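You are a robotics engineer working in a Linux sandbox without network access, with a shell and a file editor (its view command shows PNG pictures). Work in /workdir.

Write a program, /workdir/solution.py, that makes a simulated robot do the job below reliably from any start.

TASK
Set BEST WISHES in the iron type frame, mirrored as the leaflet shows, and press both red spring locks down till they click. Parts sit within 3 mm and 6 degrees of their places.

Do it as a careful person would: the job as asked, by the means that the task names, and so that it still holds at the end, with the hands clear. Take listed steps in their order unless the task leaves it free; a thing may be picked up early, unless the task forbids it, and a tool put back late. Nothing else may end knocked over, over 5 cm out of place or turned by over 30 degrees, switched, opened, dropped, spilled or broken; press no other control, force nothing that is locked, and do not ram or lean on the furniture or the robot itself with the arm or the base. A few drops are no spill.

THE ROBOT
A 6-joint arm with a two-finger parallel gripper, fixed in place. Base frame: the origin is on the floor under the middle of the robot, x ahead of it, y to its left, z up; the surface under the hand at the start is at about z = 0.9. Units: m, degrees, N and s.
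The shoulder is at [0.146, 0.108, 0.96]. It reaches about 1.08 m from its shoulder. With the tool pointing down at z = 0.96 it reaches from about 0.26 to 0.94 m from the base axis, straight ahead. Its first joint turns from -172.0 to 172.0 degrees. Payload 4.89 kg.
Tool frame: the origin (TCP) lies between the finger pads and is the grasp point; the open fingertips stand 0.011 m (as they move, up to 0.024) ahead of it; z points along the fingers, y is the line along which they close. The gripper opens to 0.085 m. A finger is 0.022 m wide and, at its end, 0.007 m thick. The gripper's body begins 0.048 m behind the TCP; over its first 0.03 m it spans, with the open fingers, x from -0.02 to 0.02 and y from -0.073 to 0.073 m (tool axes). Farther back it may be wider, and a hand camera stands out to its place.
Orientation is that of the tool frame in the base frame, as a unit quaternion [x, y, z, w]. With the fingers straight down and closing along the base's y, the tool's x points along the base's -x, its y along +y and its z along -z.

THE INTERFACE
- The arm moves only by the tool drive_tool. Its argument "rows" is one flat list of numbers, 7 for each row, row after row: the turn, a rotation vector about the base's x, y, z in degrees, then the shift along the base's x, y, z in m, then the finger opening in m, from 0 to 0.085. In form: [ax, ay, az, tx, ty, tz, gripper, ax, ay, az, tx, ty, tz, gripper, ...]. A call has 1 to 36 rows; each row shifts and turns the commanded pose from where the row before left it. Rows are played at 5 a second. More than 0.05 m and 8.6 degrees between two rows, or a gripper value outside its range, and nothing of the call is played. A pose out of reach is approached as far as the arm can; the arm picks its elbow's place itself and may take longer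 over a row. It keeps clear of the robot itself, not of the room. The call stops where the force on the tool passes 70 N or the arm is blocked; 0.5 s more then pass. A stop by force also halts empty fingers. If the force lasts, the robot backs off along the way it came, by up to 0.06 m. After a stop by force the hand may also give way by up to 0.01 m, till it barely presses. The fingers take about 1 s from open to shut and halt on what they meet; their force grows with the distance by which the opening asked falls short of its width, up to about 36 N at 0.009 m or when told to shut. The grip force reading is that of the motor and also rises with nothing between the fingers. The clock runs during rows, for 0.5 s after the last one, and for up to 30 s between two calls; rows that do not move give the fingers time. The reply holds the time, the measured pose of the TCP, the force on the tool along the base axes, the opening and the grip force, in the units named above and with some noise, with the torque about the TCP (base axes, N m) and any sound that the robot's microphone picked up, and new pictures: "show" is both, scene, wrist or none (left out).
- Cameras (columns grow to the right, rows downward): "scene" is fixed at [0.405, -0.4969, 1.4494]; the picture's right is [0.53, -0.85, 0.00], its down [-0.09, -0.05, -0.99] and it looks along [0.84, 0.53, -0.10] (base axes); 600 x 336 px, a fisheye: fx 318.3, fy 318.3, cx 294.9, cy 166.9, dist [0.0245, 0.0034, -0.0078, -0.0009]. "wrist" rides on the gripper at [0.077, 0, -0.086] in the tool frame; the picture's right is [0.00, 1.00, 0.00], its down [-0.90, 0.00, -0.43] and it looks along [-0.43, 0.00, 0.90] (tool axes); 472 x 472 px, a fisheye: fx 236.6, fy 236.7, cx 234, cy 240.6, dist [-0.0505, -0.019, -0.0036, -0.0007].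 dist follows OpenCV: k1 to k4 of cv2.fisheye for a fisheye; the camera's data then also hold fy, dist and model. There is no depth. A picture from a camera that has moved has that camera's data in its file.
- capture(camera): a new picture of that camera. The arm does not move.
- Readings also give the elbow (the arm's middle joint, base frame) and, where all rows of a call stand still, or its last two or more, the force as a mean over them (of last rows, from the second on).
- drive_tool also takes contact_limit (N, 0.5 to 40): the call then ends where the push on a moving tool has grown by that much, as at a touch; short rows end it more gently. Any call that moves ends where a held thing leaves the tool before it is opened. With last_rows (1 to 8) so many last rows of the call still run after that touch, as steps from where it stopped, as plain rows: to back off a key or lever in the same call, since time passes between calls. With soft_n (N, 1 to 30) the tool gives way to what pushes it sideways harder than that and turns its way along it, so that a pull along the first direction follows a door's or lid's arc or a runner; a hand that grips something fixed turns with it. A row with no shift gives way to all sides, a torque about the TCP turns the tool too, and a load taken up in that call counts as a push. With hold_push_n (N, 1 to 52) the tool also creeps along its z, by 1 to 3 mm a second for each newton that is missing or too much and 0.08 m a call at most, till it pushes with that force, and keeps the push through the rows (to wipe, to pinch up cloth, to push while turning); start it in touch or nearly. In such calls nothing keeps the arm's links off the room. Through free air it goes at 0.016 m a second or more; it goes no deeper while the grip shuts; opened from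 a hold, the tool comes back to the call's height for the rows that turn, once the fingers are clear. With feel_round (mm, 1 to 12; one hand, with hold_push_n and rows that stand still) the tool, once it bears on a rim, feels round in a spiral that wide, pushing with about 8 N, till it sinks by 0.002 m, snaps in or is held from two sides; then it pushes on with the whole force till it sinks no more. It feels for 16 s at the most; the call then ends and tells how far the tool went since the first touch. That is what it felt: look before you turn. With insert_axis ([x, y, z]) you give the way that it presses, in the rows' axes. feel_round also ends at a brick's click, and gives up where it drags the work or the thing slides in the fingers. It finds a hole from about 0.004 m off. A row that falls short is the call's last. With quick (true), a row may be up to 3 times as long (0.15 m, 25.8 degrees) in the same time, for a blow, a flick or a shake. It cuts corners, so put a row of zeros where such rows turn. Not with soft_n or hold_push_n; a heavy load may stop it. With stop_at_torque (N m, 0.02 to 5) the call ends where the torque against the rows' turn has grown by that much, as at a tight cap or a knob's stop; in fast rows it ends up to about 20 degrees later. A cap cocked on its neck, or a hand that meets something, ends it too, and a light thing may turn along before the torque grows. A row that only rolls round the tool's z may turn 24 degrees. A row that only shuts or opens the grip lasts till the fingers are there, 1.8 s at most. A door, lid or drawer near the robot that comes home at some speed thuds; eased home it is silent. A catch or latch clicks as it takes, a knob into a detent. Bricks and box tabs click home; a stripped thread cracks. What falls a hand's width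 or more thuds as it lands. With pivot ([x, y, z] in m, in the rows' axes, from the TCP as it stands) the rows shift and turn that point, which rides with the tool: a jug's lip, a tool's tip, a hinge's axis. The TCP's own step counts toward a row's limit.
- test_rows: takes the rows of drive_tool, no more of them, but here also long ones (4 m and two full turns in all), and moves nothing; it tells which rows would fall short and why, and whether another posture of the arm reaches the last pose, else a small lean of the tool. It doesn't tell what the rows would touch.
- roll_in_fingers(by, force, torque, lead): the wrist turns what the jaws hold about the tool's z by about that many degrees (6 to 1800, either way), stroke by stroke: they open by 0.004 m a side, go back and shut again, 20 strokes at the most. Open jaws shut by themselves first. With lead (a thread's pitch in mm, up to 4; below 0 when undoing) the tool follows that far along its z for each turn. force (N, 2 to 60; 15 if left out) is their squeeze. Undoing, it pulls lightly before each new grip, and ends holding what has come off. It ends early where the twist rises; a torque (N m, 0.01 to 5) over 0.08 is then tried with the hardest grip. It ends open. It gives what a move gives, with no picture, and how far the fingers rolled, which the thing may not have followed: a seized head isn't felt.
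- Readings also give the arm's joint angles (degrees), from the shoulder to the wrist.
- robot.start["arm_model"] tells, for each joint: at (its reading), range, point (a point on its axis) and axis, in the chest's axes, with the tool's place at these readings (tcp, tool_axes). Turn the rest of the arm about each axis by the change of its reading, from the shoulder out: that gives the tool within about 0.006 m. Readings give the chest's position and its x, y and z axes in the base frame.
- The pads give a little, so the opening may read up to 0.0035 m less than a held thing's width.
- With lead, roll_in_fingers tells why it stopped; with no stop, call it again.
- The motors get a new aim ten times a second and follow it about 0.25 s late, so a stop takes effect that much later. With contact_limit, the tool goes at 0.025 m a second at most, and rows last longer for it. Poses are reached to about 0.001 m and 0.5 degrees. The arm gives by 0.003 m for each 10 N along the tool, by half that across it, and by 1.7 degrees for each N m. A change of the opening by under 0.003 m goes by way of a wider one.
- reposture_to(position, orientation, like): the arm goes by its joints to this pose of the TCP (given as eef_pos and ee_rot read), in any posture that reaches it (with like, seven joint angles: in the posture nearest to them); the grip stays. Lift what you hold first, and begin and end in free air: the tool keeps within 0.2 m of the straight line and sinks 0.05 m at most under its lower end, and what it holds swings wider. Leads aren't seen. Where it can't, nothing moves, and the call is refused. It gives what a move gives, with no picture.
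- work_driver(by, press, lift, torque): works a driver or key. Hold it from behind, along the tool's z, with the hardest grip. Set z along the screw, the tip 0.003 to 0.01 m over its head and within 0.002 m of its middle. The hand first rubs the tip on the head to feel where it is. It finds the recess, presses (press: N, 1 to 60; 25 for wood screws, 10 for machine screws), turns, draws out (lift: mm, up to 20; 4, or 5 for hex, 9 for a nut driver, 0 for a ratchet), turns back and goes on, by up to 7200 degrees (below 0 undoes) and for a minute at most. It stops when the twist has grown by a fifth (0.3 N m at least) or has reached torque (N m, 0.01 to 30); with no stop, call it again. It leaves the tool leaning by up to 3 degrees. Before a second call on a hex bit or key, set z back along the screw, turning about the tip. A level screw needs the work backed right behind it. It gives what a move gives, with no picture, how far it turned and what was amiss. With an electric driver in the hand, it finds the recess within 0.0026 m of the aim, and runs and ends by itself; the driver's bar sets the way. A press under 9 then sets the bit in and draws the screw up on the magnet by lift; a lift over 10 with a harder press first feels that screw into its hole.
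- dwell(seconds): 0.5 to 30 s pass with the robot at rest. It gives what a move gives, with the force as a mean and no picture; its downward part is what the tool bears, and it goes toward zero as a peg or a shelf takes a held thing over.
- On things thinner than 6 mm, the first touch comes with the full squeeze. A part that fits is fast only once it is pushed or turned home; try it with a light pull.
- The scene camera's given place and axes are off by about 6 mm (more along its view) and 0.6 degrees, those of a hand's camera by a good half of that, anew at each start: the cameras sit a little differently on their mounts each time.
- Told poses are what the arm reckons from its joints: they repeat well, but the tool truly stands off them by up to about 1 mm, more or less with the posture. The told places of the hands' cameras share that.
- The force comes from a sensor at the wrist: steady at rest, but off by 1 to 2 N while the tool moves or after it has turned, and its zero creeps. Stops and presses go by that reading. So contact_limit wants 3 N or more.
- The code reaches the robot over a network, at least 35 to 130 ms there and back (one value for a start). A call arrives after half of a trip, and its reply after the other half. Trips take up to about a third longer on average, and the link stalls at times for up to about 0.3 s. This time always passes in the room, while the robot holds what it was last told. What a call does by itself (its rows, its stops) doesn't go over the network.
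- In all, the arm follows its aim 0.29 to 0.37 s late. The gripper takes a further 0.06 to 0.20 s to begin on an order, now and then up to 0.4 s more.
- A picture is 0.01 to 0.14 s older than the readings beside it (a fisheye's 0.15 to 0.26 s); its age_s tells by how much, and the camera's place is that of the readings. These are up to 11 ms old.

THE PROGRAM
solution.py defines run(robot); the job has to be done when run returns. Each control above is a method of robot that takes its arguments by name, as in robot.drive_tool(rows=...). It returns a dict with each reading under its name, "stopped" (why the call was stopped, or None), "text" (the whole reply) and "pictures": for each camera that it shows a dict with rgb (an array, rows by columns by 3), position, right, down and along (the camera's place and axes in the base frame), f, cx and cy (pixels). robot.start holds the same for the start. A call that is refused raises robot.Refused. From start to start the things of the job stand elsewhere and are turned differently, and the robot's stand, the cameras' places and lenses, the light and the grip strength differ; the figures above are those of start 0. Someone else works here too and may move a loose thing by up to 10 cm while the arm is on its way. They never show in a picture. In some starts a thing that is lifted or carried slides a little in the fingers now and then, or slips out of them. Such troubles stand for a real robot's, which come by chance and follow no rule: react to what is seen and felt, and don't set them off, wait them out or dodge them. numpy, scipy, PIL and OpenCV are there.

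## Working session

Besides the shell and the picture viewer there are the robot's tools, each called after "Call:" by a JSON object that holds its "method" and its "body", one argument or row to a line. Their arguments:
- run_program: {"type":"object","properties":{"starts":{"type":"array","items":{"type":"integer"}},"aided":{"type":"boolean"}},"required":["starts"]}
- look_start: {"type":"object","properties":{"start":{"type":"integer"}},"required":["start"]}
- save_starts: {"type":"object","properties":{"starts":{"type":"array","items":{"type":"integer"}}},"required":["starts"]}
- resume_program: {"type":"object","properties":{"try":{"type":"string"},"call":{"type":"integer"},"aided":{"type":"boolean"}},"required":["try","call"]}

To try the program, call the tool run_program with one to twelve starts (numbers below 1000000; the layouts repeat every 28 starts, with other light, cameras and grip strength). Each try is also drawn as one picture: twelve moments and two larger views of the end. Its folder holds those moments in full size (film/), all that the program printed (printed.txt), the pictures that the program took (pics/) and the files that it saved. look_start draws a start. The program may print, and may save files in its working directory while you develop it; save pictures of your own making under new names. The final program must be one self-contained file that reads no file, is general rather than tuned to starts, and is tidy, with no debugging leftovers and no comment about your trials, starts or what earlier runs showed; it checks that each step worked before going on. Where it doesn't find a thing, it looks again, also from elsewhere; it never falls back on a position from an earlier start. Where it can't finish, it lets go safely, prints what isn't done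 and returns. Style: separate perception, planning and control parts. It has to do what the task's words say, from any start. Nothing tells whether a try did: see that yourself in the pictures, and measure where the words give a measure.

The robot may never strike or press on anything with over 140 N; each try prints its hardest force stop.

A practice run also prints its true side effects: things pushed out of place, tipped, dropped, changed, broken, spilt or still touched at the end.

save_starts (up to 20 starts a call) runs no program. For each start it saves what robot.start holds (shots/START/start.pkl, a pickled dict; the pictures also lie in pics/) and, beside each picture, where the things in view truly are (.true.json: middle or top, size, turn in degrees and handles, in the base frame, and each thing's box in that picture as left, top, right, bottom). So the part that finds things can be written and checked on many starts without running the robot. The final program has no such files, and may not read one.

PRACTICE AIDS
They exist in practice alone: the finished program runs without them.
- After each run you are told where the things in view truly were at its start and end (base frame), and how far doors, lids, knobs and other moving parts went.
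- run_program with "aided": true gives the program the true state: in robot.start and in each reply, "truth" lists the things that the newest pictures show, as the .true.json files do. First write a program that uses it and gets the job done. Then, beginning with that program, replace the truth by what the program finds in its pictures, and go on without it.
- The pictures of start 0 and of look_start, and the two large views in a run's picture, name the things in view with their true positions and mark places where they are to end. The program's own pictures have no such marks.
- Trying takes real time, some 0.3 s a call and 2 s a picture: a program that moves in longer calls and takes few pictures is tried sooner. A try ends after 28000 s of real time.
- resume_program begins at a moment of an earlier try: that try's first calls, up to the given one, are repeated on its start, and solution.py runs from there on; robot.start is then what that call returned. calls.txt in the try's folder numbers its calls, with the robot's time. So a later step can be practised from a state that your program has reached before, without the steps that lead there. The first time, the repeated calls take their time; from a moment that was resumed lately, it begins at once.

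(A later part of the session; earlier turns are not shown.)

```bash
cd /workdir; cat src/c_frame.py src/d_parts.py
```

```text
def rim_points(half_x, half_y, z, margin, spacing=4.0):
    """Points on a level rectangle's sides, with their directions along and outward."""
    points, outward = [], []
    for side in (-1, 1):
        for x in np.linspace(margin - half_x, half_x - margin, max(2, int(2 * half_x / spacing))):
            points.append((x, side * half_y, z))
            outward.append((0, side, 0))
        for y in np.linspace(margin - half_y, half_y - margin, max(2, int(2 * half_y / spacing))):
            points.append((side * half_x, y, z))
            outward.append((side, 0, 0))
    outward = np.array(outward, float)
    return np.array(points, float), np.cross(outward, UP), outward


def search_frame(view, table, empty=True):
    """The frame's rough pose from its cold plate and brass label on warm wood, and a score."""
    cell, origin = 4.0, np.r_[view.camera.t[:2], table + PLATE[2]]
    steps = cell * np.arange(-125, 126)
    points = (origin + lattice(steps, steps, [0])).reshape(len(steps), len(steps), 3)
    warmth = np.clip(view.sample("warmth", points), -0.2, 0.7)
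    warmth[~view.shows(points)] = 0.3
    best = (-1.0, None)
    window = lattice(cell * np.arange(-35, 36), cell * np.arange(-35, 36), [0])
    for yaw in range(0, 360, 5):
        x, y, _ = np.moveaxis((window @ turn(UP * yaw)).reshape(71, 71, 3), 2, 0)
        inside = np.float32((abs(x) < PLATE[0] + 20) & (abs(y) < PLATE[1] + 20)
                            & (empty | (abs(x) > CHASE[0]) | (abs(y) > CHASE[1])))
        warm = (abs(x) > PLATE[0]) | (abs(y) > PLATE[1]) | ((abs(x) < 36) & (abs(y + 53.5) < 7.5))
        pattern = (warm - (warm * inside).sum() / inside.sum()) * inside
        pattern = (pattern / np.linalg.norm(pattern)).astype(np.float32)
        spread = (cv2.filter2D(warmth * warmth, -1, inside)
                  - cv2.filter2D(warmth, -1, inside) ** 2 / inside.sum())
        score = cv2.filter2D(warmth, -1, pattern) / np.sqrt(np.maximum(spread, 0.01 * inside.sum()))
        peak = np.unravel_index(score.argmax(), score.shape)
        if score[peak] > best[0]:
            best = (float(score[peak]), Pose.level(np.r_[points[peak][:2], table], yaw))
    return best[1], best[0]


def frame_edges(view, frame, reach, empty):
    """The plate's outline, and the rim of the pocket if that is empty, as found in a view."""
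    eye = frame.inverse()(view.camera.t)
    points, along, outward = rim_points(*PLATE, margin=12)
    use = ((eye - points) * outward).sum(1) < 10
    sets = [("wood", points[use], along[use], outward[use])]
    if empty:
        points, along, outward = rim_points(*POCKET, RIM, margin=3)
        use = (((eye - points) * outward).sum(1) < -12) & (abs(points[:, 1]) > NOTCH[1] + 2)
        sets.append(("light", points[use], along[use], outward[use]))
    found = []
    for name, points, along, outward in sets:
        pixels, normals, slopes = view.edges(
            name, frame(points), along @ frame.R.T, outward @ frame.R.T, reach)
        found.append(np.c_[points, pixels, normals][slopes > 4])
    return np.vstack(found)


def edge_errors(view, pose, edges):
    return ((view.project(pose(edges[:, :3])) - edges[:, 3:5]) * edges[:, 5:7]).sum(1)


def fit_frame(view, frame, reaches=(8, 3, 2)):
    """Refine the frame's pose in one view; None if its outline isn't there."""
    for reach in reaches:
        edges = frame_edges(view, frame, reach, empty=False)
        if len(edges) < 40:
            return None
        fit = least_squares(
            lambda p: np.r_[edge_errors(view, frame.moved(p[:3], UP * p[3]), edges), 0.03 * p],
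            np.zeros(4), loss="cauchy", f_scale=max(0.4, reach / 6))
        frame = frame.moved(fit.x[:3], UP * fit.x[3])
    fitting = abs(fit.fun[:len(edges)]) < 0.7
    on_ends = abs(edges[:, 0]) == PLATE[0]
    return frame if fitting.mean() > 0.6 and (fitting & on_ends).sum() > 8 else None


def calibrate(views, frame):
    """Fit the camera's mount and the empty frame's place to views from several sides."""
    mount = views[0].mount
    for reach in (10, 4, 2):
        edges = [frame_edges(view, frame, reach, empty=reach < 10) for view in views]

        def errors(p):
            placed = frame.moved(np.r_[p[6:8], 0], UP * p[8])
            for view in views:
                view.remount(mount + p[:6])
            return np.concatenate([edge_errors(v, placed, e) for v, e in zip(views, edges)] + [0.02 * p])

        fit = least_squares(errors, np.zeros(9), loss="cauchy", f_scale=max(0.4, reach / 6))
        residual = float(np.median(abs(errors(fit.x))))
        mount, frame = mount + fit.x[:6], frame.moved(np.r_[fit.x[6:8], 0], UP * fit.x[8])
    return mount, frame, residual


def arc(x, y, radius_x, radius_y, start, end):
    angles = np.radians(np.linspace(start, end, 12))
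    return list(zip(x + radius_x * np.cos(angles), y + radius_y * np.sin(angles)))


class Kind:
    """A sort of part. Its axes: origin in the middle of its top, x along the row, z up.

    It is known by a mark that reaches down from its top: a raised letter, or a red body."""

    def __init__(self, name, size, relief, strokes=(), symmetric=True):
        self.name, self.size = name, np.array(size, float)
        self.relief, self.symmetric, self.lettered = relief, symmetric, bool(strokes)
        self.half = self.size[:2] / 2 - 0.3
        self.span = np.ceil(self.half) + 4
        self.strokes = strokes

    @functools.cache
    def letter(self, blur):
        x, y = np.meshgrid(*(np.arange(-s, s + 0.05, 0.1) for s in self.span))
        face = np.clip(0.5 + 10 * (np.minimum(self.half[0] - abs(x), self.half[1] - abs(y)) - 0.9), 0, 1)
        lines = [np.round(10 * (np.array(s) + self.span)).astype(np.int32) for s in self.strokes]
        ink = face * cv2.polylines(np.zeros_like(face), lines, False, 1, 24)
        return cv2.GaussianBlur(cv2.pyrDown(np.float32(ink)), (0, 0), 5 * blur)

    def ink(self, points, eye=(0, 0, 1e4), blur=0.5):
        """How much the raised letter hides points of the block's shoulder from an eye."""
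        slant = (eye - points)[:, :2] / (eye[2] + self.relief)
        heights = np.linspace(0, self.relief, 3)[:, None, None]
        cells = np.float32(5 * (points[:, :2] + heights * slant + self.span))
        return cv2.remap(self.letter(round(blur, 1)), cells, None, cv2.INTER_LINEAR).max(0)

    def pattern(self, eye, spacing, blur):
        """Points on and round the mark, and how much of it an eye sees at each."""
        if self.lettered:
            points = lattice(*(np.linspace(-h, h, int(2 * h / spacing) + 2) for h in self.half), [-self.relief])
            return points, self.ink(points, eye, blur)
        half = np.r_[self.size[:2], self.relief] / 2
        middle = -UP * half[2]
        sideways = unit(np.cross(eye - middle, (1, 0, 0)))
        axes = np.array([np.cross(sideways, unit(eye - middle)), sideways, unit(eye - middle)])
        corners = lattice(*zip(-half, half)) @ axes.T
        outline = corners[:, :2] / (1 - corners[:, 2:] / np.linalg.norm(eye - middle))
        flat = lattice(*(np.arange(a - 3, b + 3, spacing) for a, b in zip(outline.min(0), outline.max(0))))
        lines = ConvexHull(outline).equations
        outside = (flat @ lines[:, :2].T + lines[:, 2]).max(1)
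        return middle + flat[outside < 3] @ axes[:2], 0.5 - 0.5 * np.tanh(0.85 * outside[outside < 3] / blur)


def block(name, width, *strokes, symmetric=False):
    return Kind(name, (width, 21, 23), 1.5, strokes, symmetric)


def across(y):
    return [(-12, y), (12, y)]


def upright(x):
    return [(x, -12), (x, 12)]


S_HALF = arc(0, 4.1, 4.55, 3.9, 158, -55) + [(0, 0)]
LETTERS = {kind.name: kind for kind in (
    block("B", 14.8, upright(4.95), [(6, 8)] + arc(-0.4, 4.1, 3.9, 3.9, 90, 270) + [(5, 0.2)],
          arc(-0.85, -3.9, 4.1, 4.1, 90, 270) + [(6, -8)]),
    block("E", 13.0, upright(4.05), across(8), across(-8), [(4, 0), (-2.7, 0)]),
    block("H", 16.0, upright(-5.55), upright(5.55), across(0), symmetric=True),
    block("I", 8.2, upright(0), symmetric=True),
    block("L", 12.2, upright(3.65), across(-8)),
    block("O", 15.6, arc(0, 2.6, 5.4, 5.4, 0, 180) + arc(0, -2.6, 5.4, 5.4, 180, 360) + [(5.4, 2.6)],
          symmetric=True),
    block("S", 13.9, S_HALF, -np.array(S_HALF), symmetric=True),
    block("T", 14.4, across(8), upright(0)[:1] + [(0, 8)]),
    block("W", 22.0, [(-8.9, 10), (-4.2, -8.8), (0, 7.0), (4.2, -8.8), (8.9, 10)]),
    block("*", 15.1, [(0, 5.6), (4.7, 0), (0, -5.6), (-4.7, 0), (0, 5.6)], arc(0, 0, 3, 3, 0, 360),
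          symmetric=True))}
LOCK = Kind("lock", (14, 21, 21), 5.0)
BAR = Kind("bar", (112, 12, 15), 15.0)


class Part:
    """A part's kind and pose, and how well the pictures agree with that."""

    def __init__(self, kind, pose, score=0.0):
        self.kind, self.pose, self.score = kind, pose, score

    @property
    def centre(self):
        return self.pose((0, 0, -self.kind.size[2] / 2))

    @property
    def box(self):
        width, depth, height = self.kind.size
        return self.pose, (-width / 2, -depth / 2, -height), (width / 2, depth / 2, 0)

    @property
    def tumbles(self):
        """How many quarter turns it takes to stand the part up."""
        return round(1 - self.pose.R[2, 2])

    def reach(self, direction):
        """How far the part extends from its centre along a direction."""
        return float(abs(direction @ self.pose.R) @ self.kind.size / 2)

    @property
    def evidence(self):
        """The score weighed by the mark's area, so that a whole letter beats one of its strokes."""
        return -np.log(1 - min(self.score, 0.97) ** 2) * np.sqrt(self.kind.half.prod())

    def moved(self, shift, spin=(0, 0, 0)):
        return Part(self.kind, self.pose.moved(shift, spin), self.score)

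    def within(self, parent):
        return Part(self.kind, parent * self.pose, self.score)


def part_at(kind, rotation, centre, score=0.0):
    return Part(kind, Pose(rotation, centre + rotation[:, 2] * kind.size[2] / 2), score)


def standardised(values):
    values = values - values.mean(-1, keepdims=True)
    return values / np.maximum(np.linalg.norm(values, axis=-1, keepdims=True), 1e-6)


class Match:
    """Compares a view with the way that a part's mark should look in it."""

    def __init__(self, view, part, blur=0.0):
        self.view, self.lettered = view, part.kind.lettered
        eye = part.pose.inverse()(view.camera.t)
        pixel = np.linalg.norm(eye) / view.picture["f"]
        facing = unit(eye) if self.lettered else unit(view.camera.t - part.pose.t)
        self.usable = facing[2] > 0.45
        if self.usable:
            points, pattern = part.kind.pattern(eye, max(0.5, pixel), np.hypot(0.75 * pixel, blur))
            clear = view.shows(part.pose(points))
            self.usable = clear.mean() > (0.85 if self.lettered else 0.5)
        if self.usable:
            self.points = points[clear]
            x, y = self.points[:, :2].T
            shading = [x ** 0, x, y, x * x, x * y, y * y] if self.lettered else [x ** 0]
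            self.shading = np.linalg.qr(np.transpose(shading))[0]
            self.mark = pattern[clear] > pattern[clear].mean()
            self.pattern = self.detail(pattern[clear])

    def detail(self, values):
        """What is left of some values without their smooth shading, scaled to unit length."""
        return unit(values - self.shading @ (values @ self.shading))

    def errors(self, pose):
        return self.detail(self.view.sample("ink" if self.lettered else "redness", pose(self.points))) - self.pattern

    def score(self, pose):
        return float(1 - (self.errors(pose) ** 2).sum() / 2)


def usable_matches(views, part, blur=0.0):
    return [match for match in (Match(view, part, blur) for view in views) if match.usable]


def agreement(matches, pose):
    """The views' mean score for a pose; the nearest of them count the most."""
    weights = [np.linalg.norm(match.view.camera.t - pose.t) ** -6 for match in matches]
    return float(np.average([match.score(pose) for match in matches], weights=weights)) if matches else 0.0


def fit_part(views, part, freedoms, blur=0.0):
    """Refine a part's pose. Each freedom is a row of a shift and a turn, as large as is likely."""
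    matches = usable_matches(views, part, blur)
    if not matches:
        return Part(part.kind, part.pose)

    def placed(amounts):
        return part.pose.moved(*np.split(amounts @ freedoms, 2))

    def errors(amounts):
        return np.concatenate([m.errors(placed(amounts)) for m in matches] + [0.02 * amounts])

    def slopes(amounts):
        return np.array([errors(amounts + step) - errors(amounts - step)
                         for step in 0.04 * np.eye(len(amounts))]).T / 0.08

    pose = placed(least_squares(errors, np.zeros(len(freedoms)), slopes, xtol=1e-3, ftol=1e-4, max_nfev=15).x)
    return Part(part.kind, pose, agreement(matches, pose))


def freedoms(*rows):
    return np.array(rows, float)


SLIDING = freedoms((3, 0, 0, 0, 0, 0), (0, 3, 0, 0, 0, 0), (0, 0, 0, 0, 0, 8))
STANDING = np.vstack([SLIDING, (0, 0, 3, 0, 0, 0)])
NUDGING = freedoms((0.7, 0, 0, 0, 0, 0), (0, 0.7, 0, 0, 0, 0), (0, 0, 0.7, 0, 0, 0))


def level_grid(centre, z, reach, cell=1.0):
    steps = np.arange(-reach, reach + cell / 2, cell)
    return (lattice(steps, steps, [z]) + [*centre[:2], 0]).reshape(len(steps), len(steps), 3)


def peaks(strength, least, spacing):
    """Row and column of each local maximum over a least strength, the strongest first."""
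    found = np.argwhere((strength == ndimage.maximum_filter(strength, spacing)) & (strength > least))
    return found[np.argsort(-strength[tuple(found.T)])]


@functools.cache
def letter_bank():
    """Each letter at each turn, on a patch of 29 by 29 mm: labels, masks and patterns."""
    patch = level_grid((0, 0), 0, 14).reshape(-1, 3)
    labels, masks, patterns = [], [], []
    for kind in LETTERS.values():
        for yaw in range(0, 180 if kind.symmetric else 360, 10):
            local = patch @ turn(UP * yaw)
            mask = (abs(local[:, :2]) <= kind.half).all(1)
            pattern = np.zeros(len(patch))
            pattern[mask] = standardised(kind.ink(local[mask], blur=0.8))
            labels.append((kind, yaw))
            masks.append(mask)
            patterns.append(pattern)
    return labels, np.float32(masks).T, np.float32(patterns).T


def find_letters(view, grid):
    """Upright blocks whose tops lie about at the height of a level grid of 1 mm."""
    light = view.sample("bare", grid)
    warmth = view.sample("warmth", grid)
    strokes = cv2.morphologyEx(np.log(np.maximum(light, 4)), cv2.MORPH_BLACKHAT, np.ones((7, 7)))
    cold = cv2.morphologyEx(cv2.GaussianBlur(warmth, (0, 0), 1), cv2.MORPH_BLACKHAT, np.ones((13, 13)))
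    ink = cv2.GaussianBlur(np.sqrt(strokes * cold) * view.shows(grid), (0, 0), 4)
    labels, masks, patterns = letter_bank()
    windows = np.lib.stride_tricks.sliding_window_view(np.pad(light - light.mean(), 19, "edge"), (29, 29))
    found = []
    for row, column in peaks(ink, 0.02, 13)[:60]:
        patches = windows[row:row + 11, column:column + 11].reshape(121, -1)
        spread = (patches ** 2) @ masks - (patches @ masks) ** 2 / masks.sum(0)
        scores = -(patches @ patterns) / np.sqrt(np.maximum(spread, 9 * masks.sum(0)))
        guesses = {}
        for index in np.argsort(scores.max(0))[-30:]:
            (kind, yaw), place = labels[index], scores[:, index].argmax()
            position = grid[row, column] + [place // 11 - 5, place % 11 - 5, 0]
            guesses[kind] = Part(kind, Pose.level(position, yaw), scores[place, index])
        guesses = sorted((g for g in guesses.values() if g.score > 0.55), key=lambda g: -g.evidence)
        found += [fit_part([view], guess, SLIDING) for guess in guesses[:2] if has_colours(view, guess)]
    return distinct(part for part in found if part.score > 0.75 and has_ends(view, part))


def has_ends(view, part):
    """Whether a letter's strokes stop where they should, as the line of an edge would not."""
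    match = Match(view, part)
    slid = [match.score(part.pose.moved(part.pose.R[:, 1] * way)) for way in (-9, 9)] if match.usable else [1]
    return max(slid) < part.score - 0.12


def find_red_parts(view, grid):
    """Locks and bars whose tops lie about at the height of a level grid of 1 mm."""
    redness = cv2.GaussianBlur(view.sample("redness", grid), (0, 0), 1.5)
    clear = view.shows(grid)
    count, blobs = cv2.connectedComponents(np.uint8(clear & (redness > view.wood_redness + 0.16)))
    found = []
    for cells in (np.argwhere(blobs == k) for k in range(1, count)):
        if not 120 < len(cells) < 4000:
            continue
        spreads, axes = np.linalg.eigh(np.cov(cells.T))
        position, yaw = grid[0, 0] + [*cells.mean(0), 0], bearing(axes[:, 1])
        if spreads[1] > 20 ** 2:
            guesses = [Part(BAR, Pose.level(position, yaw))]
        else:
            guesses = [Part(LOCK, Pose.level(position, yaw + k)) for k in (0, 45, 90, 135)]
        found += [fit_part([view], fit_part([view], g, SLIDING, blur=2), SLIDING) for g in guesses]
    return distinct(part for part in found if part.score > 0.75 and has_colours(view, part))


def has_colours(view, part):
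    """Whether a mark is dark on warm wood if it is a letter, and as red as it should be if not."""
    match = Match(view, part)
    if not match.usable:
        return False
    points = part.pose(match.points)
    mark, ground = points[match.mark], points[~match.mark]
    if part.kind.lettered:
        return (view.sample("warmth", ground).mean() > 0.15
                and view.sample("bare", mark).mean() < 0.8 * view.sample("bare", ground).mean())
    excess = np.median(view.sample("redness", mark)) - view.wood_redness
    return excess > 0.45 if part.kind is LOCK else 0.12 < excess < 0.6


def triangulate(first, views, part, table):
    """Slide a part along its ray in the first view till all views agree, and refine it there."""
    ray, level = part.pose.t - first.camera.t, table + part.kind.size[2]
    tries = [part.moved(ray * (z - part.pose.t[2]) / ray[2]) for z in level + np.arange(-3, 38, 1.0)]
    matches = usable_matches(views, part, blur=0.7)
    scores = np.array([[m.score(t.pose) for m in matches] for t in tries])
    best = (np.maximum(scores, 0.4) ** 2).sum(1).argmax()
    agreeing, drop = [m.view for m, score in zip(matches, scores[best]) if score > 0.55], np.inf
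    if len(agreeing) > 1:
        part = fit_part(agreeing, tries[best], STANDING)
        drop = min((part.pose.t[2] - level - floor for floor in FLOORS), key=abs)
    if abs(drop) < 2.5:
        part = fit_part(agreeing, part.moved(-ray * drop / ray[2]), SLIDING)
    return Part(part.kind, part.pose, agreement(usable_matches(views, part), part.pose) * (1 if abs(drop) < 2.5 else 0.87))


def find_parts(views, table, centre=None, reach=190):
    """The upright parts that the views show, under each camera or round a given centre."""
    found = []
    for view in views:
        grid = level_grid(view.camera.t if centre is None else centre, table + 23, reach)
        for part in find_letters(view, grid) + find_red_parts(view, grid):
            if not any(p.kind is part.kind and p.score > 0.85 and apart(p.centre, part.centre) < 6 for p in found):
                found.append(triangulate(view, views, part, table))
    return distinct(part for part in found if part.score > 0.76)


def side_kernels(half, yaw):
    """For each side of a level rectangle, its outward direction and a kernel that averages along it."""
    local = (level_grid((0, 0), 0, 17) @ turn(UP * yaw))[..., :2]
    for axis, side in itertools.product((0, 1), (-1, 1)):
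        line = (np.clip(1 - abs(local[..., axis] - side * half[axis]), 0, 1)
                * np.clip(half[1 - axis] - 1 - abs(local[..., 1 - axis]), 0, 1))
        yield np.float32(side * turn(UP * yaw)[:2, axis]), np.float32(line / line.sum())


def find_plain_faces(views, grid, half, step):
    """Poses and contrasts of rectangles on a level grid that are brighter than all round them."""
    slopes, weight = np.zeros((2, *grid.shape[:2]), np.float32), 0.05
    for view in views:
        trust = cv2.erode(np.float32(view.shows(grid)), np.ones((5, 5))) * unit(view.camera.t - grid)[..., 2] ** 5
        light = cv2.GaussianBlur(np.log(np.maximum(view.sample("light", grid), 4)), (0, 0), 0.8)
        slopes += trust * np.clip(np.gradient(light), -0.06, 0.06)
        weight = weight + trust
    slopes, yaws = np.float32(slopes / weight), np.arange(0, 90 if np.ptp(half) < 0.5 else 180, step)
    contrast = np.array([np.prod([np.maximum(cv2.filter2D(-np.tensordot(outward, slopes, 1), -1, kernel), 0)
                                  for outward, kernel in side_kernels(half, yaw)], 0) ** 0.25 for yaw in yaws])
    return [(Pose.level(grid[i, j], yaws[contrast[:, i, j].argmax()]), float(contrast[:, i, j].max()))
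            for i, j in peaks(contrast.max(0), 0.04, 15)]


TURNS = np.round(Rotation.create_group("O").as_matrix())
ON_SIDE, ON_END, ON_FACE = turn((0, 90, 0)), turn((90, 0, 0)), turn((180, 0, 0))


def is_plain_wood(views, face):
    points = face(lattice((-3, 0, 3), (-6, 0, 6), [0]))
    seeing = [view for view in views if view.shows(points).all()]
    warmth = [view.sample("warmth", points).min() for view in seeing]
    redness = [view.sample("redness", points).mean() - view.wood_redness for view in seeing]
    return len(seeing) > 1 and np.median(warmth) > 0.08 and np.median(redness) < 0.12


def find_lying_blocks(views, kind, rests, feet, centre, reach):
    """Blocks of a kind's size that rest with plain wood on top; their letters are not read yet."""
    found = []
    for rest, foot in itertools.product(rests, feet):
        half = abs(rest) @ (kind.size - UP * kind.relief) / 2
        height = abs(rest[2]) @ kind.size
        grid = level_grid(centre, foot + height, reach)
        for face, contrast in find_plain_faces(views, grid, half[:2], 7.5 if reach > 50 else 2.5):
            if is_plain_wood(views, face):
                found.append(part_at(kind, face.R @ rest, face.t - UP * height / 2, 5 * contrast))
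    return sorted(found, key=lambda block: -block.score)


def read_lying_block(views, block):
    """The block as its letter shows it to lie; as it was if no view shows a letter."""
    guesses = [part_at(kind, block.pose.R @ rotation, block.centre)
               for kind in LETTERS.values() for rotation in TURNS]
    guesses = [g for g in guesses if g.tumbles == 1 and all(
        abs(g.reach(axis) - block.reach(axis)) < 1.6 for axis in block.pose.R.T)]
    fits = [fit_part(views, fit_part(views, guess, NUDGING, blur=1), NUDGING) for guess in guesses]
    fits = [f for f in fits if f.score > READ and np.linalg.norm(f.centre - block.centre) < 4
            and any(has_colours(view, f) for view in views)]
    best = max(fits, key=lambda f: f.evidence, default=block)
    shift = best.pose.R[:, 2] * best.kind.relief / 2 if fits else 0
    square = max((block.pose.R @ rotation for rotation in TURNS), key=lambda R: np.trace(R.T @ best.pose.R))
    return part_at(best.kind, square, block.centre + shift, best.score)


def find_leaflet(views, frame):
    """The pose of the middle of the leaflet's lower edge, where warm wood gives way to paper."""
    best = (-np.inf, None)
    xs, ys = np.arange(-360, 361, 4), np.arange(60, 280, 2)
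    for yaw in range(-6, 7, 2):
        pose = frame * Pose.level((0, 0, 0), yaw)
        points = pose(lattice(xs, ys, [0])).reshape(len(xs), len(ys), 3)
        total, weight = 0, 1e-3
        for view in views:
            warmth = np.clip(view.sample("warmth", points), 0.1, 0.35)
            trust = view.shows(points) * unit(view.camera.t - points)[..., 2] ** 4
            trust = np.minimum(trust[:, :-4], trust[:, 4:])
            total, weight = total + trust * (warmth[:, :-4] - warmth[:, 4:]), weight + trust
        drop = ndimage.uniform_filter1d(total / weight, int(LEAFLET[0] / 4), axis=0, mode="constant")
        drop = ndimage.gaussian_filter1d(drop, 1, axis=1)
        i, j = np.unravel_index(drop.argmax(), drop.shape)
        if drop[i, j] > best[0]:
            best = (drop[i, j], Pose(pose.R, points[i, j + 2]))
    return best[1]


def distinct(parts):
    """The best of each cluster of parts found at one place."""
    kept = []
    for part in sorted(parts, key=lambda p: -p.evidence):
        if all(apart(part.centre, other.centre) > 11 for other in kept):
            kept.append(part)
    return kept
```

```bash
cd /workdir; cat src/e_kinematics.py src/f_plan.py
```

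```text
# ----------------------------------------------------------------------------
# Planning
# ----------------------------------------------------------------------------

def hand_rotation(heading, lean=0.0):
    """Fingers down and the camera looking along the heading; a lean tips the fingers that way."""
    return turn(UP * heading) @ turn((0, 180 - lean, 0))


def heading_of(pose):
    return wrap(bearing(pose.R[:, 1]) - 90)


def camera_at(position, heading, lean=0.0):
    """The tool pose that brings the wrist camera to a position."""
    rotation = hand_rotation(heading, lean)
    return Pose(rotation, position - rotation @ CAMERA)


def in_sight(tool, point):
    """Whether the wrist camera sees a point well, past the fingers."""
    ray = unit(tool.inverse()(point) - CAMERA)
    return ray @ CAMERA_AXIS > 0.64 and ray[0] > -0.66 * ray[2]


class Kinematics:
    """The arm's joints, to tell which tool poses it can take."""

    MARGINS = np.array([5, 5, 14, 5, 40, 4])

    def __init__(self, start):
        model = start["arm_model"]
        joints = [i for i, axis in enumerate(model["axis"]) if np.any(axis)]
        chest = np.array(start["chest position"])
        self.axes = unit(np.array(model["axis"])[joints])
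        self.points = 1000 * (np.array(model["point"])[joints] + chest)
        self.readings = np.array(model["at"])[joints]
        self.ranges = np.array(model["range"])[joints]
        self.tool = Pose(tool_pose(start).R, 1000 * (np.array(model["tcp"]) + chest))

    def forward(self, angles):
        """The tool pose, its Jacobian and the places of the joints."""
        link, axes, points = Pose(), [], []
        for axis, point, angle in zip(self.axes, self.points, angles - self.readings):
            axes.append(link.R @ axis)
            points.append(link(point))
            rotation = turn(axis * angle)
            link = link * Pose(rotation, point - rotation @ point)
        tool = link * self.tool
        return tool, np.c_[np.cross(axes, tool.t - np.array(points)) / 1000, axes].T, np.array(points)

    def swing(self, position):
        """Roughly the first joint's angle with the hand over a position."""
        def angle(point):
            arm = (point - self.points[0])[:2]
            offset = (self.tool.t - self.points[0]) @ self.axes[1]
            return bearing(arm) - np.degrees(np.arcsin(np.clip(offset / np.linalg.norm(arm), -1, 1)))
        return self.readings[0] + wrap(angle(position) - angle(self.tool.t))

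    def solve(self, pose):
        """The places of the joints with the tool at a pose; None if the arm cannot take it."""
        angles = self.readings.copy()
        angles[0] = self.swing(pose.t)
        angles[5] = wrap(angles[0] - heading_of(pose))
        for _ in range(25):
            tool, jacobian, joints = self.forward(angles)
            error = np.r_[(pose.t - tool.t) / 1000, cv2.Rodrigues(pose.R @ tool.R.T)[0].ravel()]
            if abs(error).max() < 3e-4:
                inside = (angles > self.ranges[:, 0] + self.MARGINS) & (angles < self.ranges[:, 1] - self.MARGINS)
                return joints if inside.all() else None
            step = np.linalg.solve(jacobian.T @ jacobian + 1e-5 * np.eye(6), jacobian.T @ error)
            angles += np.degrees(step) * min(1, 0.35 / abs(step).max())
        return None

    def path(self, start, end, stride):
        """Poses from start to end, turning the way round that the last joint can follow."""
        first, last = (self.swing(p.t) + wrap(heading_of(p) - self.swing(p.t)) for p in (start, end))
        tilted = turn(UP * -first) @ start.R
        tilt = turn_vector(turn(UP * -last) @ end.R @ tilted.T)
        count = max(np.linalg.norm(end.t - start.t) / stride, (abs(last - first) + np.linalg.norm(tilt)) / 8)
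        return [Pose(turn(UP * (first + k * (last - first))) @ turn(k * tilt) @ tilted,
                     start.t + k * (end.t - start.t)) for k in np.linspace(0, 1, int(count) + 2)[1:]]


def layout():
    """The parts in the leaflet's order, each with its pose in the frame."""
    slots, ends = [Part(BAR, Pose.level((0, 0, PLATE[2] + BAR.size[2])))], []
    for side, text in zip((1, -1), ROWS):
        x, y = -POCKET[0], side * (POCKET[1] + BAR.size[1] / 2) / 2
        for kind in (LETTERS[name] for name in reversed(text)):
            slots.append(Part(kind, Pose.level((x + kind.size[0] / 2, y, PLATE[2] + kind.size[2]))))
            x += kind.size[0]
        ends.append(Part(LOCK, Pose.level(((x + POCKET[0]) / 2, y, PLATE[2] + LOCK.size[2]))))
    return slots + ends


def zigzag(xs, ys):
    return [(x, y) for row, y in enumerate(ys) for x in xs[::-1 if row % 2 else 1]]


def box_distance(points, box):
    """How far the nearest of some points is from a box; below zero inside it."""
    pose, low, high = box
    local = pose.inverse()(points)
    outside = np.maximum(low - local, local - high)
    return float((np.linalg.norm(np.maximum(outside, 0), axis=1) + np.minimum(outside.max(1), 0)).min())


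@functools.cache
def hand_points(opening):
    return np.vstack([box_points(low, high, 4 if high[2] > 0 else 14) for low, high in hand_boxes(opening)])


class Bench:
    """What is known of the work place: the table's height, the frame, the leaflet and the parts."""

    def __init__(self):
        self.table = 900.0
        self.frame = None
        self.origin = None      # where the frame was first found; the work area lies round that
        self.leaflet = None
        self.loose = []
        self.seated = []        # with their poses in the frame
        self.ruled_out = []     # places where a supposed block did not bear a closer look

    def tall_gap(self, points):
        """The room between some points and the leaflet, or what stands behind and beside it."""
        if self.leaflet is None:
            return np.inf
        (width, length, lean), (right, back) = LEAFLET, WORK_AREA[1]
        boxes = [(self.leaflet * Pose(turn((-lean, 0, 0))), (-width / 2 - 6, -5, -80), (width / 2 + 6, 150, length)),
                 (self.origin, (right + 90, 130, -100), (2000, 2000, 300)),
                 (self.origin, (-2000, back + 35, -100), (2000, 2000, 2000))]
        return min(box_distance(points, box) for box in boxes)

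    def low_obstacles(self, ignore):
        boxes = [(self.frame, (-PLATE[0], -PLATE[1], 0), PLATE),
                 (self.origin, (WORK_AREA[1][0] + 10, -2000, 0), (2000, 2000, 20))]
        for axis, side in itertools.product((0, 1), (-1, 1)):
            low, high = [-CHASE[0], -CHASE[1], 0], [*CHASE, RIM]
            low[axis], high[axis] = sorted((side * POCKET[axis], side * CHASE[axis]))
            boxes.append((self.frame, low, high))
        others = [p for p in self.loose if ignore is None or apart(p.centre, ignore.centre) > 1]
        return boxes + [part.box for part in others + [slot.within(self.frame) for slot in self.seated]]

    def clearance(self, tool, opening, ignore=None):
        """The room between the hand at a pose and everything else."""
        points = tool(hand_points(round(opening)))
        low = points[points[:, 2] < self.table + 60]
        gaps = [self.tall_gap(points) - 6]
        if len(low):
            behind_tips = (tool.t - low) @ tool.R[:, 2] > 25
            gaps.append(np.min(low[:, 2] - self.table - np.where(behind_tips, TRAY_RIM, -5)))
            gaps += [box_distance(low, box) for box in self.low_obstacles(ignore)]
        return min(gaps)

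    def closing_room(self, grasp):
        """The room between all that the fingers sweep as they close and everything else."""
        tip, half = fingertip_reach(grasp.width), grasp.opening / 2
        points = grasp.tool(box_points((-FINGER / 2, -half, tip - 20), (FINGER / 2, half, tip), 3))
        return min(box_distance(points, box) for box in self.low_obstacles(grasp.part))

    def could_be_loose(self, part):
        """Whether a find lies in the work area, and is neither print on the leaflet nor set already."""
        place = self.origin.inverse()(part.centre)[:2]
        return (np.all((place > WORK_AREA[0]) & (place < WORK_AREA[1])) and self.tall_gap(part.centre[None]) > 2
                and all(apart(part.centre, self.frame(slot.centre)) > 6 for slot in self.seated))

    def is_borne(self, part):
        """Whether there is something for a find to rest on, at the height where it seems to be."""
        x, y, z = abs(self.frame.inverse()(part.centre))
        return (z - part.reach(UP) > TRAY_RIM) == (x < PLATE[0] and y < PLATE[1])

    def note(self, parts):
        """Take in new finds; they replace what was believed to be in their places."""
        parts = [part for part in parts if self.could_be_loose(part)]
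        self.loose = parts + [p for p in self.loose if all(apart(p.centre, q.centre) > 11 for q in parts)]

    def note_lying(self, blocks):
        """Take in the best of some unread blocks, where nothing else is known to be."""
        taken = [p.centre for p in self.loose] + [self.frame(s.centre) for s in self.seated] + self.ruled_out
        self.note([b for b in blocks if self.could_be_loose(b) and self.is_borne(b)
                   and all(apart(b.centre, place) > 14 for place in taken)][:1])

    def forget(self, part):
        self.loose = [p for p in self.loose if apart(p.centre, part.centre) > 1]

    def stock(self, kind):
        return [part for part in self.loose if part.kind is kind]

    def strays(self):
        """The loose parts that lie in or on the frame's pocket, from right to left."""
        places = [(self.frame.inverse()(part.centre), part) for part in self.loose if part.score > SURE or part.tumbles]
        return [part for (x, y, _), part in sorted(places, key=lambda pair: -pair[0][0])
                if abs(x) < CHASE[0] + 5 and abs(y) < CHASE[1] + 5]


class Grasp:
    """The fingers round a part: closing along a level direction, with their tips at a point."""

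    def __init__(self, part, rotation, tips):
        self.part, self.width = part, 2 * part.reach(rotation[:, 1])
        self.opening = self.width + 11
        self.tool = Pose(rotation, part.centre + tips - rotation[:, 2] * fingertip_reach(self.width))
        self.hold = part.within(self.tool.inverse())


def backed_off(tool, height):
    """The tool some height higher, on a line between the vertical and its own axis."""
    way = UP - tool.R[:, 2]
    return tool.moved(way * height / way[2])


def tip_level(part, rotation, up, depth):
    """Where the fingertips stand along the up of a resting part, so that they miss the ground."""
    half = part.reach(up)
    return up * max(half - depth, FINGER / 2 * abs(rotation[:, 0] @ up) + 1.8 - half)


def setting_grasps(part):
    """Grasps of an upright part that leave its foot and its left side free for the frame."""
    overhang, depth = (0, 9) if part.kind is BAR else (FINGER / 2 + 1 - part.kind.size[0] / 2, 7)
    for twin in (part, part.moved(0, UP * 180))[:1 + part.kind.symmetric]:
        for heading in (twin.pose.yaw, twin.pose.yaw + 180):
            rotation = hand_rotation(heading)
            yield Grasp(twin, rotation, twin.pose.R[:, 0] * overhang + tip_level(twin, rotation, UP, depth))


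def headings_round(part):
    """The hand's headings at which the fingers close on two opposite sides of a resting part."""
    return [bearing(side * axis) - 90 for axis, size in zip(part.pose.R.T, part.kind.size)
            for side in (1, -1) if abs(axis[2]) < 0.5 and size < 60]


def lifting_grasps(part, lean):
    for heading, offset in itertools.product(headings_round(part), (0, -6, 6)):
        rotation = hand_rotation(heading, lean)
        along = towards(heading) * (offset + 5 * np.tan(np.radians(lean)))
        yield Grasp(part, rotation, along + tip_level(part, rotation, UP, 10))


def tumbling_grasps(part, lean, final_lean):
    """Grasps that bring a part a quarter turn nearer to standing if the hand's lean is changed."""
    for heading in headings_round(part):
        rotation = hand_rotation(heading, lean)
        final_up = rotation @ hand_rotation(heading, final_lean)[2]
        if (final_up - UP) @ part.pose.R[:, 2] > 0.5:
            yield Grasp(part, rotation, sum(tip_level(part, rotation, up, 14) for up in (UP, final_up)))


class Planner:
    """Chooses view points, grasps, places to put parts down and the ways between them."""

    LEANS = (0, -15, 15, -30, 28, -42, 40, -52)
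    TUMBLES = ((-50, 40), (40, -50), (-55, 35), (35, -55))

    def __init__(self, kinematics, bench):
        self.kinematics, self.bench = kinematics, bench
        self.obstructed = []    # tool poses that the hand could not get to

    def reaches(self, tool):
        """Whether the arm can take a pose, with its forearm and wrist off all tall things."""
        joints = self.kinematics.solve(tool)
        if joints is None:
            return False
        elbow, *wrist = joints[2:5]
        return self.bench.tall_gap(np.r_[np.linspace(elbow, wrist[0], 8), np.linspace(*wrist, 3)]) > 65

    def free(self, tool, opening, room):
        return self.bench.clearance(tool, opening) > room and self.reaches(tool)

    def lookout(self, target, eye, heading):
        """A tool pose with the target in sight, and the camera as near to an eye point as can be."""
        inward = unit((self.kinematics.points[0] - eye) * [1, 1, 0])
        swings = (0, 30, -30, 60, -60, 90, -90, 120, -120, 150, -150, 180)
        for pull, lean, swing in itertools.product((0, 25, 50, 80, 120, 170, 240), (0, -20, 20), swings):
            tool = camera_at(eye + pull * inward, heading + swing, lean)
            if in_sight(tool, target) and self.free(tool, 85, 8):
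                return tool
        return None

    def route(self, start, goal, opening, load):
        """Waypoints up to a safe height, across and down, with a detour if that is needed."""
        def raised(tool):
            lowest = tool(hand_points(round(opening)))[:, 2].min()
            if load:
                held = load.within(tool)
                lowest = min(lowest, held.centre[2] - held.reach(UP))
            return tool.moved(UP * max(0, self.bench.table + HEADROOM - lowest))

        def passable(waypoints):
            poses = [p for a, b in itertools.pairwise(waypoints) for p in self.kinematics.path(a, b, 40)]
            return all(self.free(pose, opening, 2) for pose in poses[:-1])

        first, last = raised(start), raised(goal)
        detours = [[]]
        if self.bench.origin:
            back = [t.moved(-self.bench.origin.R[:, 1] * max(0, self.bench.origin.inverse()(t.t)[1]))
                    for t in (first, last)]
            hub = self.bench.origin((0, -60, 120))
            detours += [back, [Pose(first.R, hub), Pose(last.R, hub)],
                        [back[0], Pose(first.R, hub), Pose(last.R, hub), back[1]]]
        detour = next((d for d in detours if passable([first, *d, last])), detours[-1])
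        return [first, *detour, last, goal]

    def room(self, tool, opening, part):
        """The hand's clearance on its way in to a tool pose; below zero if it cannot go there."""
        if any(np.linalg.norm(tool.t - other.t) < 3 and np.trace(tool.R.T @ other.R) > 2.95
               for other in self.obstructed):
            return -1.0
        gap = min(self.bench.clearance(backed_off(tool, height), opening, part) for height in (0, 8, 30))
        if gap > 0 and not all(self.reaches(backed_off(tool, height)) for height in (0, 45)):
            return -1.0
        return gap

    def best_grasp(self, grasps, hand, least):
        """The grasp with the most room, up to plenty, and then with the least turn of the hand."""
        costs = []
        for grasp in grasps:
            grasp.opening = grasp.width + (11 if least > 1 else 6)
            room = min(self.room(grasp.tool, grasp.opening, grasp.part), self.bench.closing_room(grasp))
            if room > least:
                costs.append((abs(wrap(heading_of(grasp.tool) - heading_of(hand))) / 90 - min(room, 6), grasp))
        return min(costs, key=lambda pair: pair[0])[1] if costs else None

    def rest_for(self, hold, lean, hand):
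        """The tool pose that stands a held part on a bare spot in front of the frame."""
        bench = self.bench
        spots = bench.origin(lattice((0, -35, 35, -70, 70), (-120, -155, -190), [0]))
        others = [p for p in bench.loose if apart(p.centre, hand(hold.centre)) > 1]
        crowding = [sum(max(0, 55 + p.reach(unit(s - p.centre)) - apart(s, p.centre)) for p in others)
                    + 100 * (box_distance(s[None], bench.low_obstacles(None)[0]) < 35) for s in spots]
        headings = bench.origin.yaw + np.arange(0, 360, 180 if hold.kind is BAR else 45)
        for index in np.argsort(crowding, kind="stable"):
            for heading in sorted(headings, key=lambda h: abs(wrap(h - heading_of(hand)))):
                held = hold.within(Pose(hand_rotation(heading, lean)))
                tool = Pose(hand_rotation(heading, lean), spots[index] + UP * held.reach(UP) - held.centre)
                if self.room(tool, 45, hold.within(hand)) > 4:
                    return tool
        return None

    def transfer(self, parts, slot, hand):
        """A grasp of one of the parts, and where to put that down; None there stands for the slot."""
        for least in (2.0, 0.3):
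            for part in (p for p in parts if slot and not p.tumbles):
                grasps = [g for g in setting_grasps(part)
                          if self.reaches(self.bench.frame * slot.pose * g.hold.pose.inverse())]
                if grasp := self.best_grasp(grasps, hand, least):
                    return grasp, None
            for part in parts:
                options = [(lifting_grasps(part, lean), lean) for lean in self.LEANS]
                if not part.tumbles:
                    options.insert(1, (setting_grasps(part), 0))
                if part.tumbles and (part.score > READ or self.is_laid_out(part)):
                    options[:0] = [(tumbling_grasps(part, *leans), leans[1]) for leans in self.TUMBLES]
                for grasps, final_lean in options:
                    grasp = self.best_grasp(grasps, hand, least)
                    rest = grasp and self.rest_for(grasp.hold, final_lean, grasp.tool)
                    if rest:
                        return grasp, rest
        return None, None

    def is_laid_out(self, part):
        x, y, _ = self.bench.origin.inverse()(part.centre)
        return abs(x) < 80 and -200 < y < -110
```

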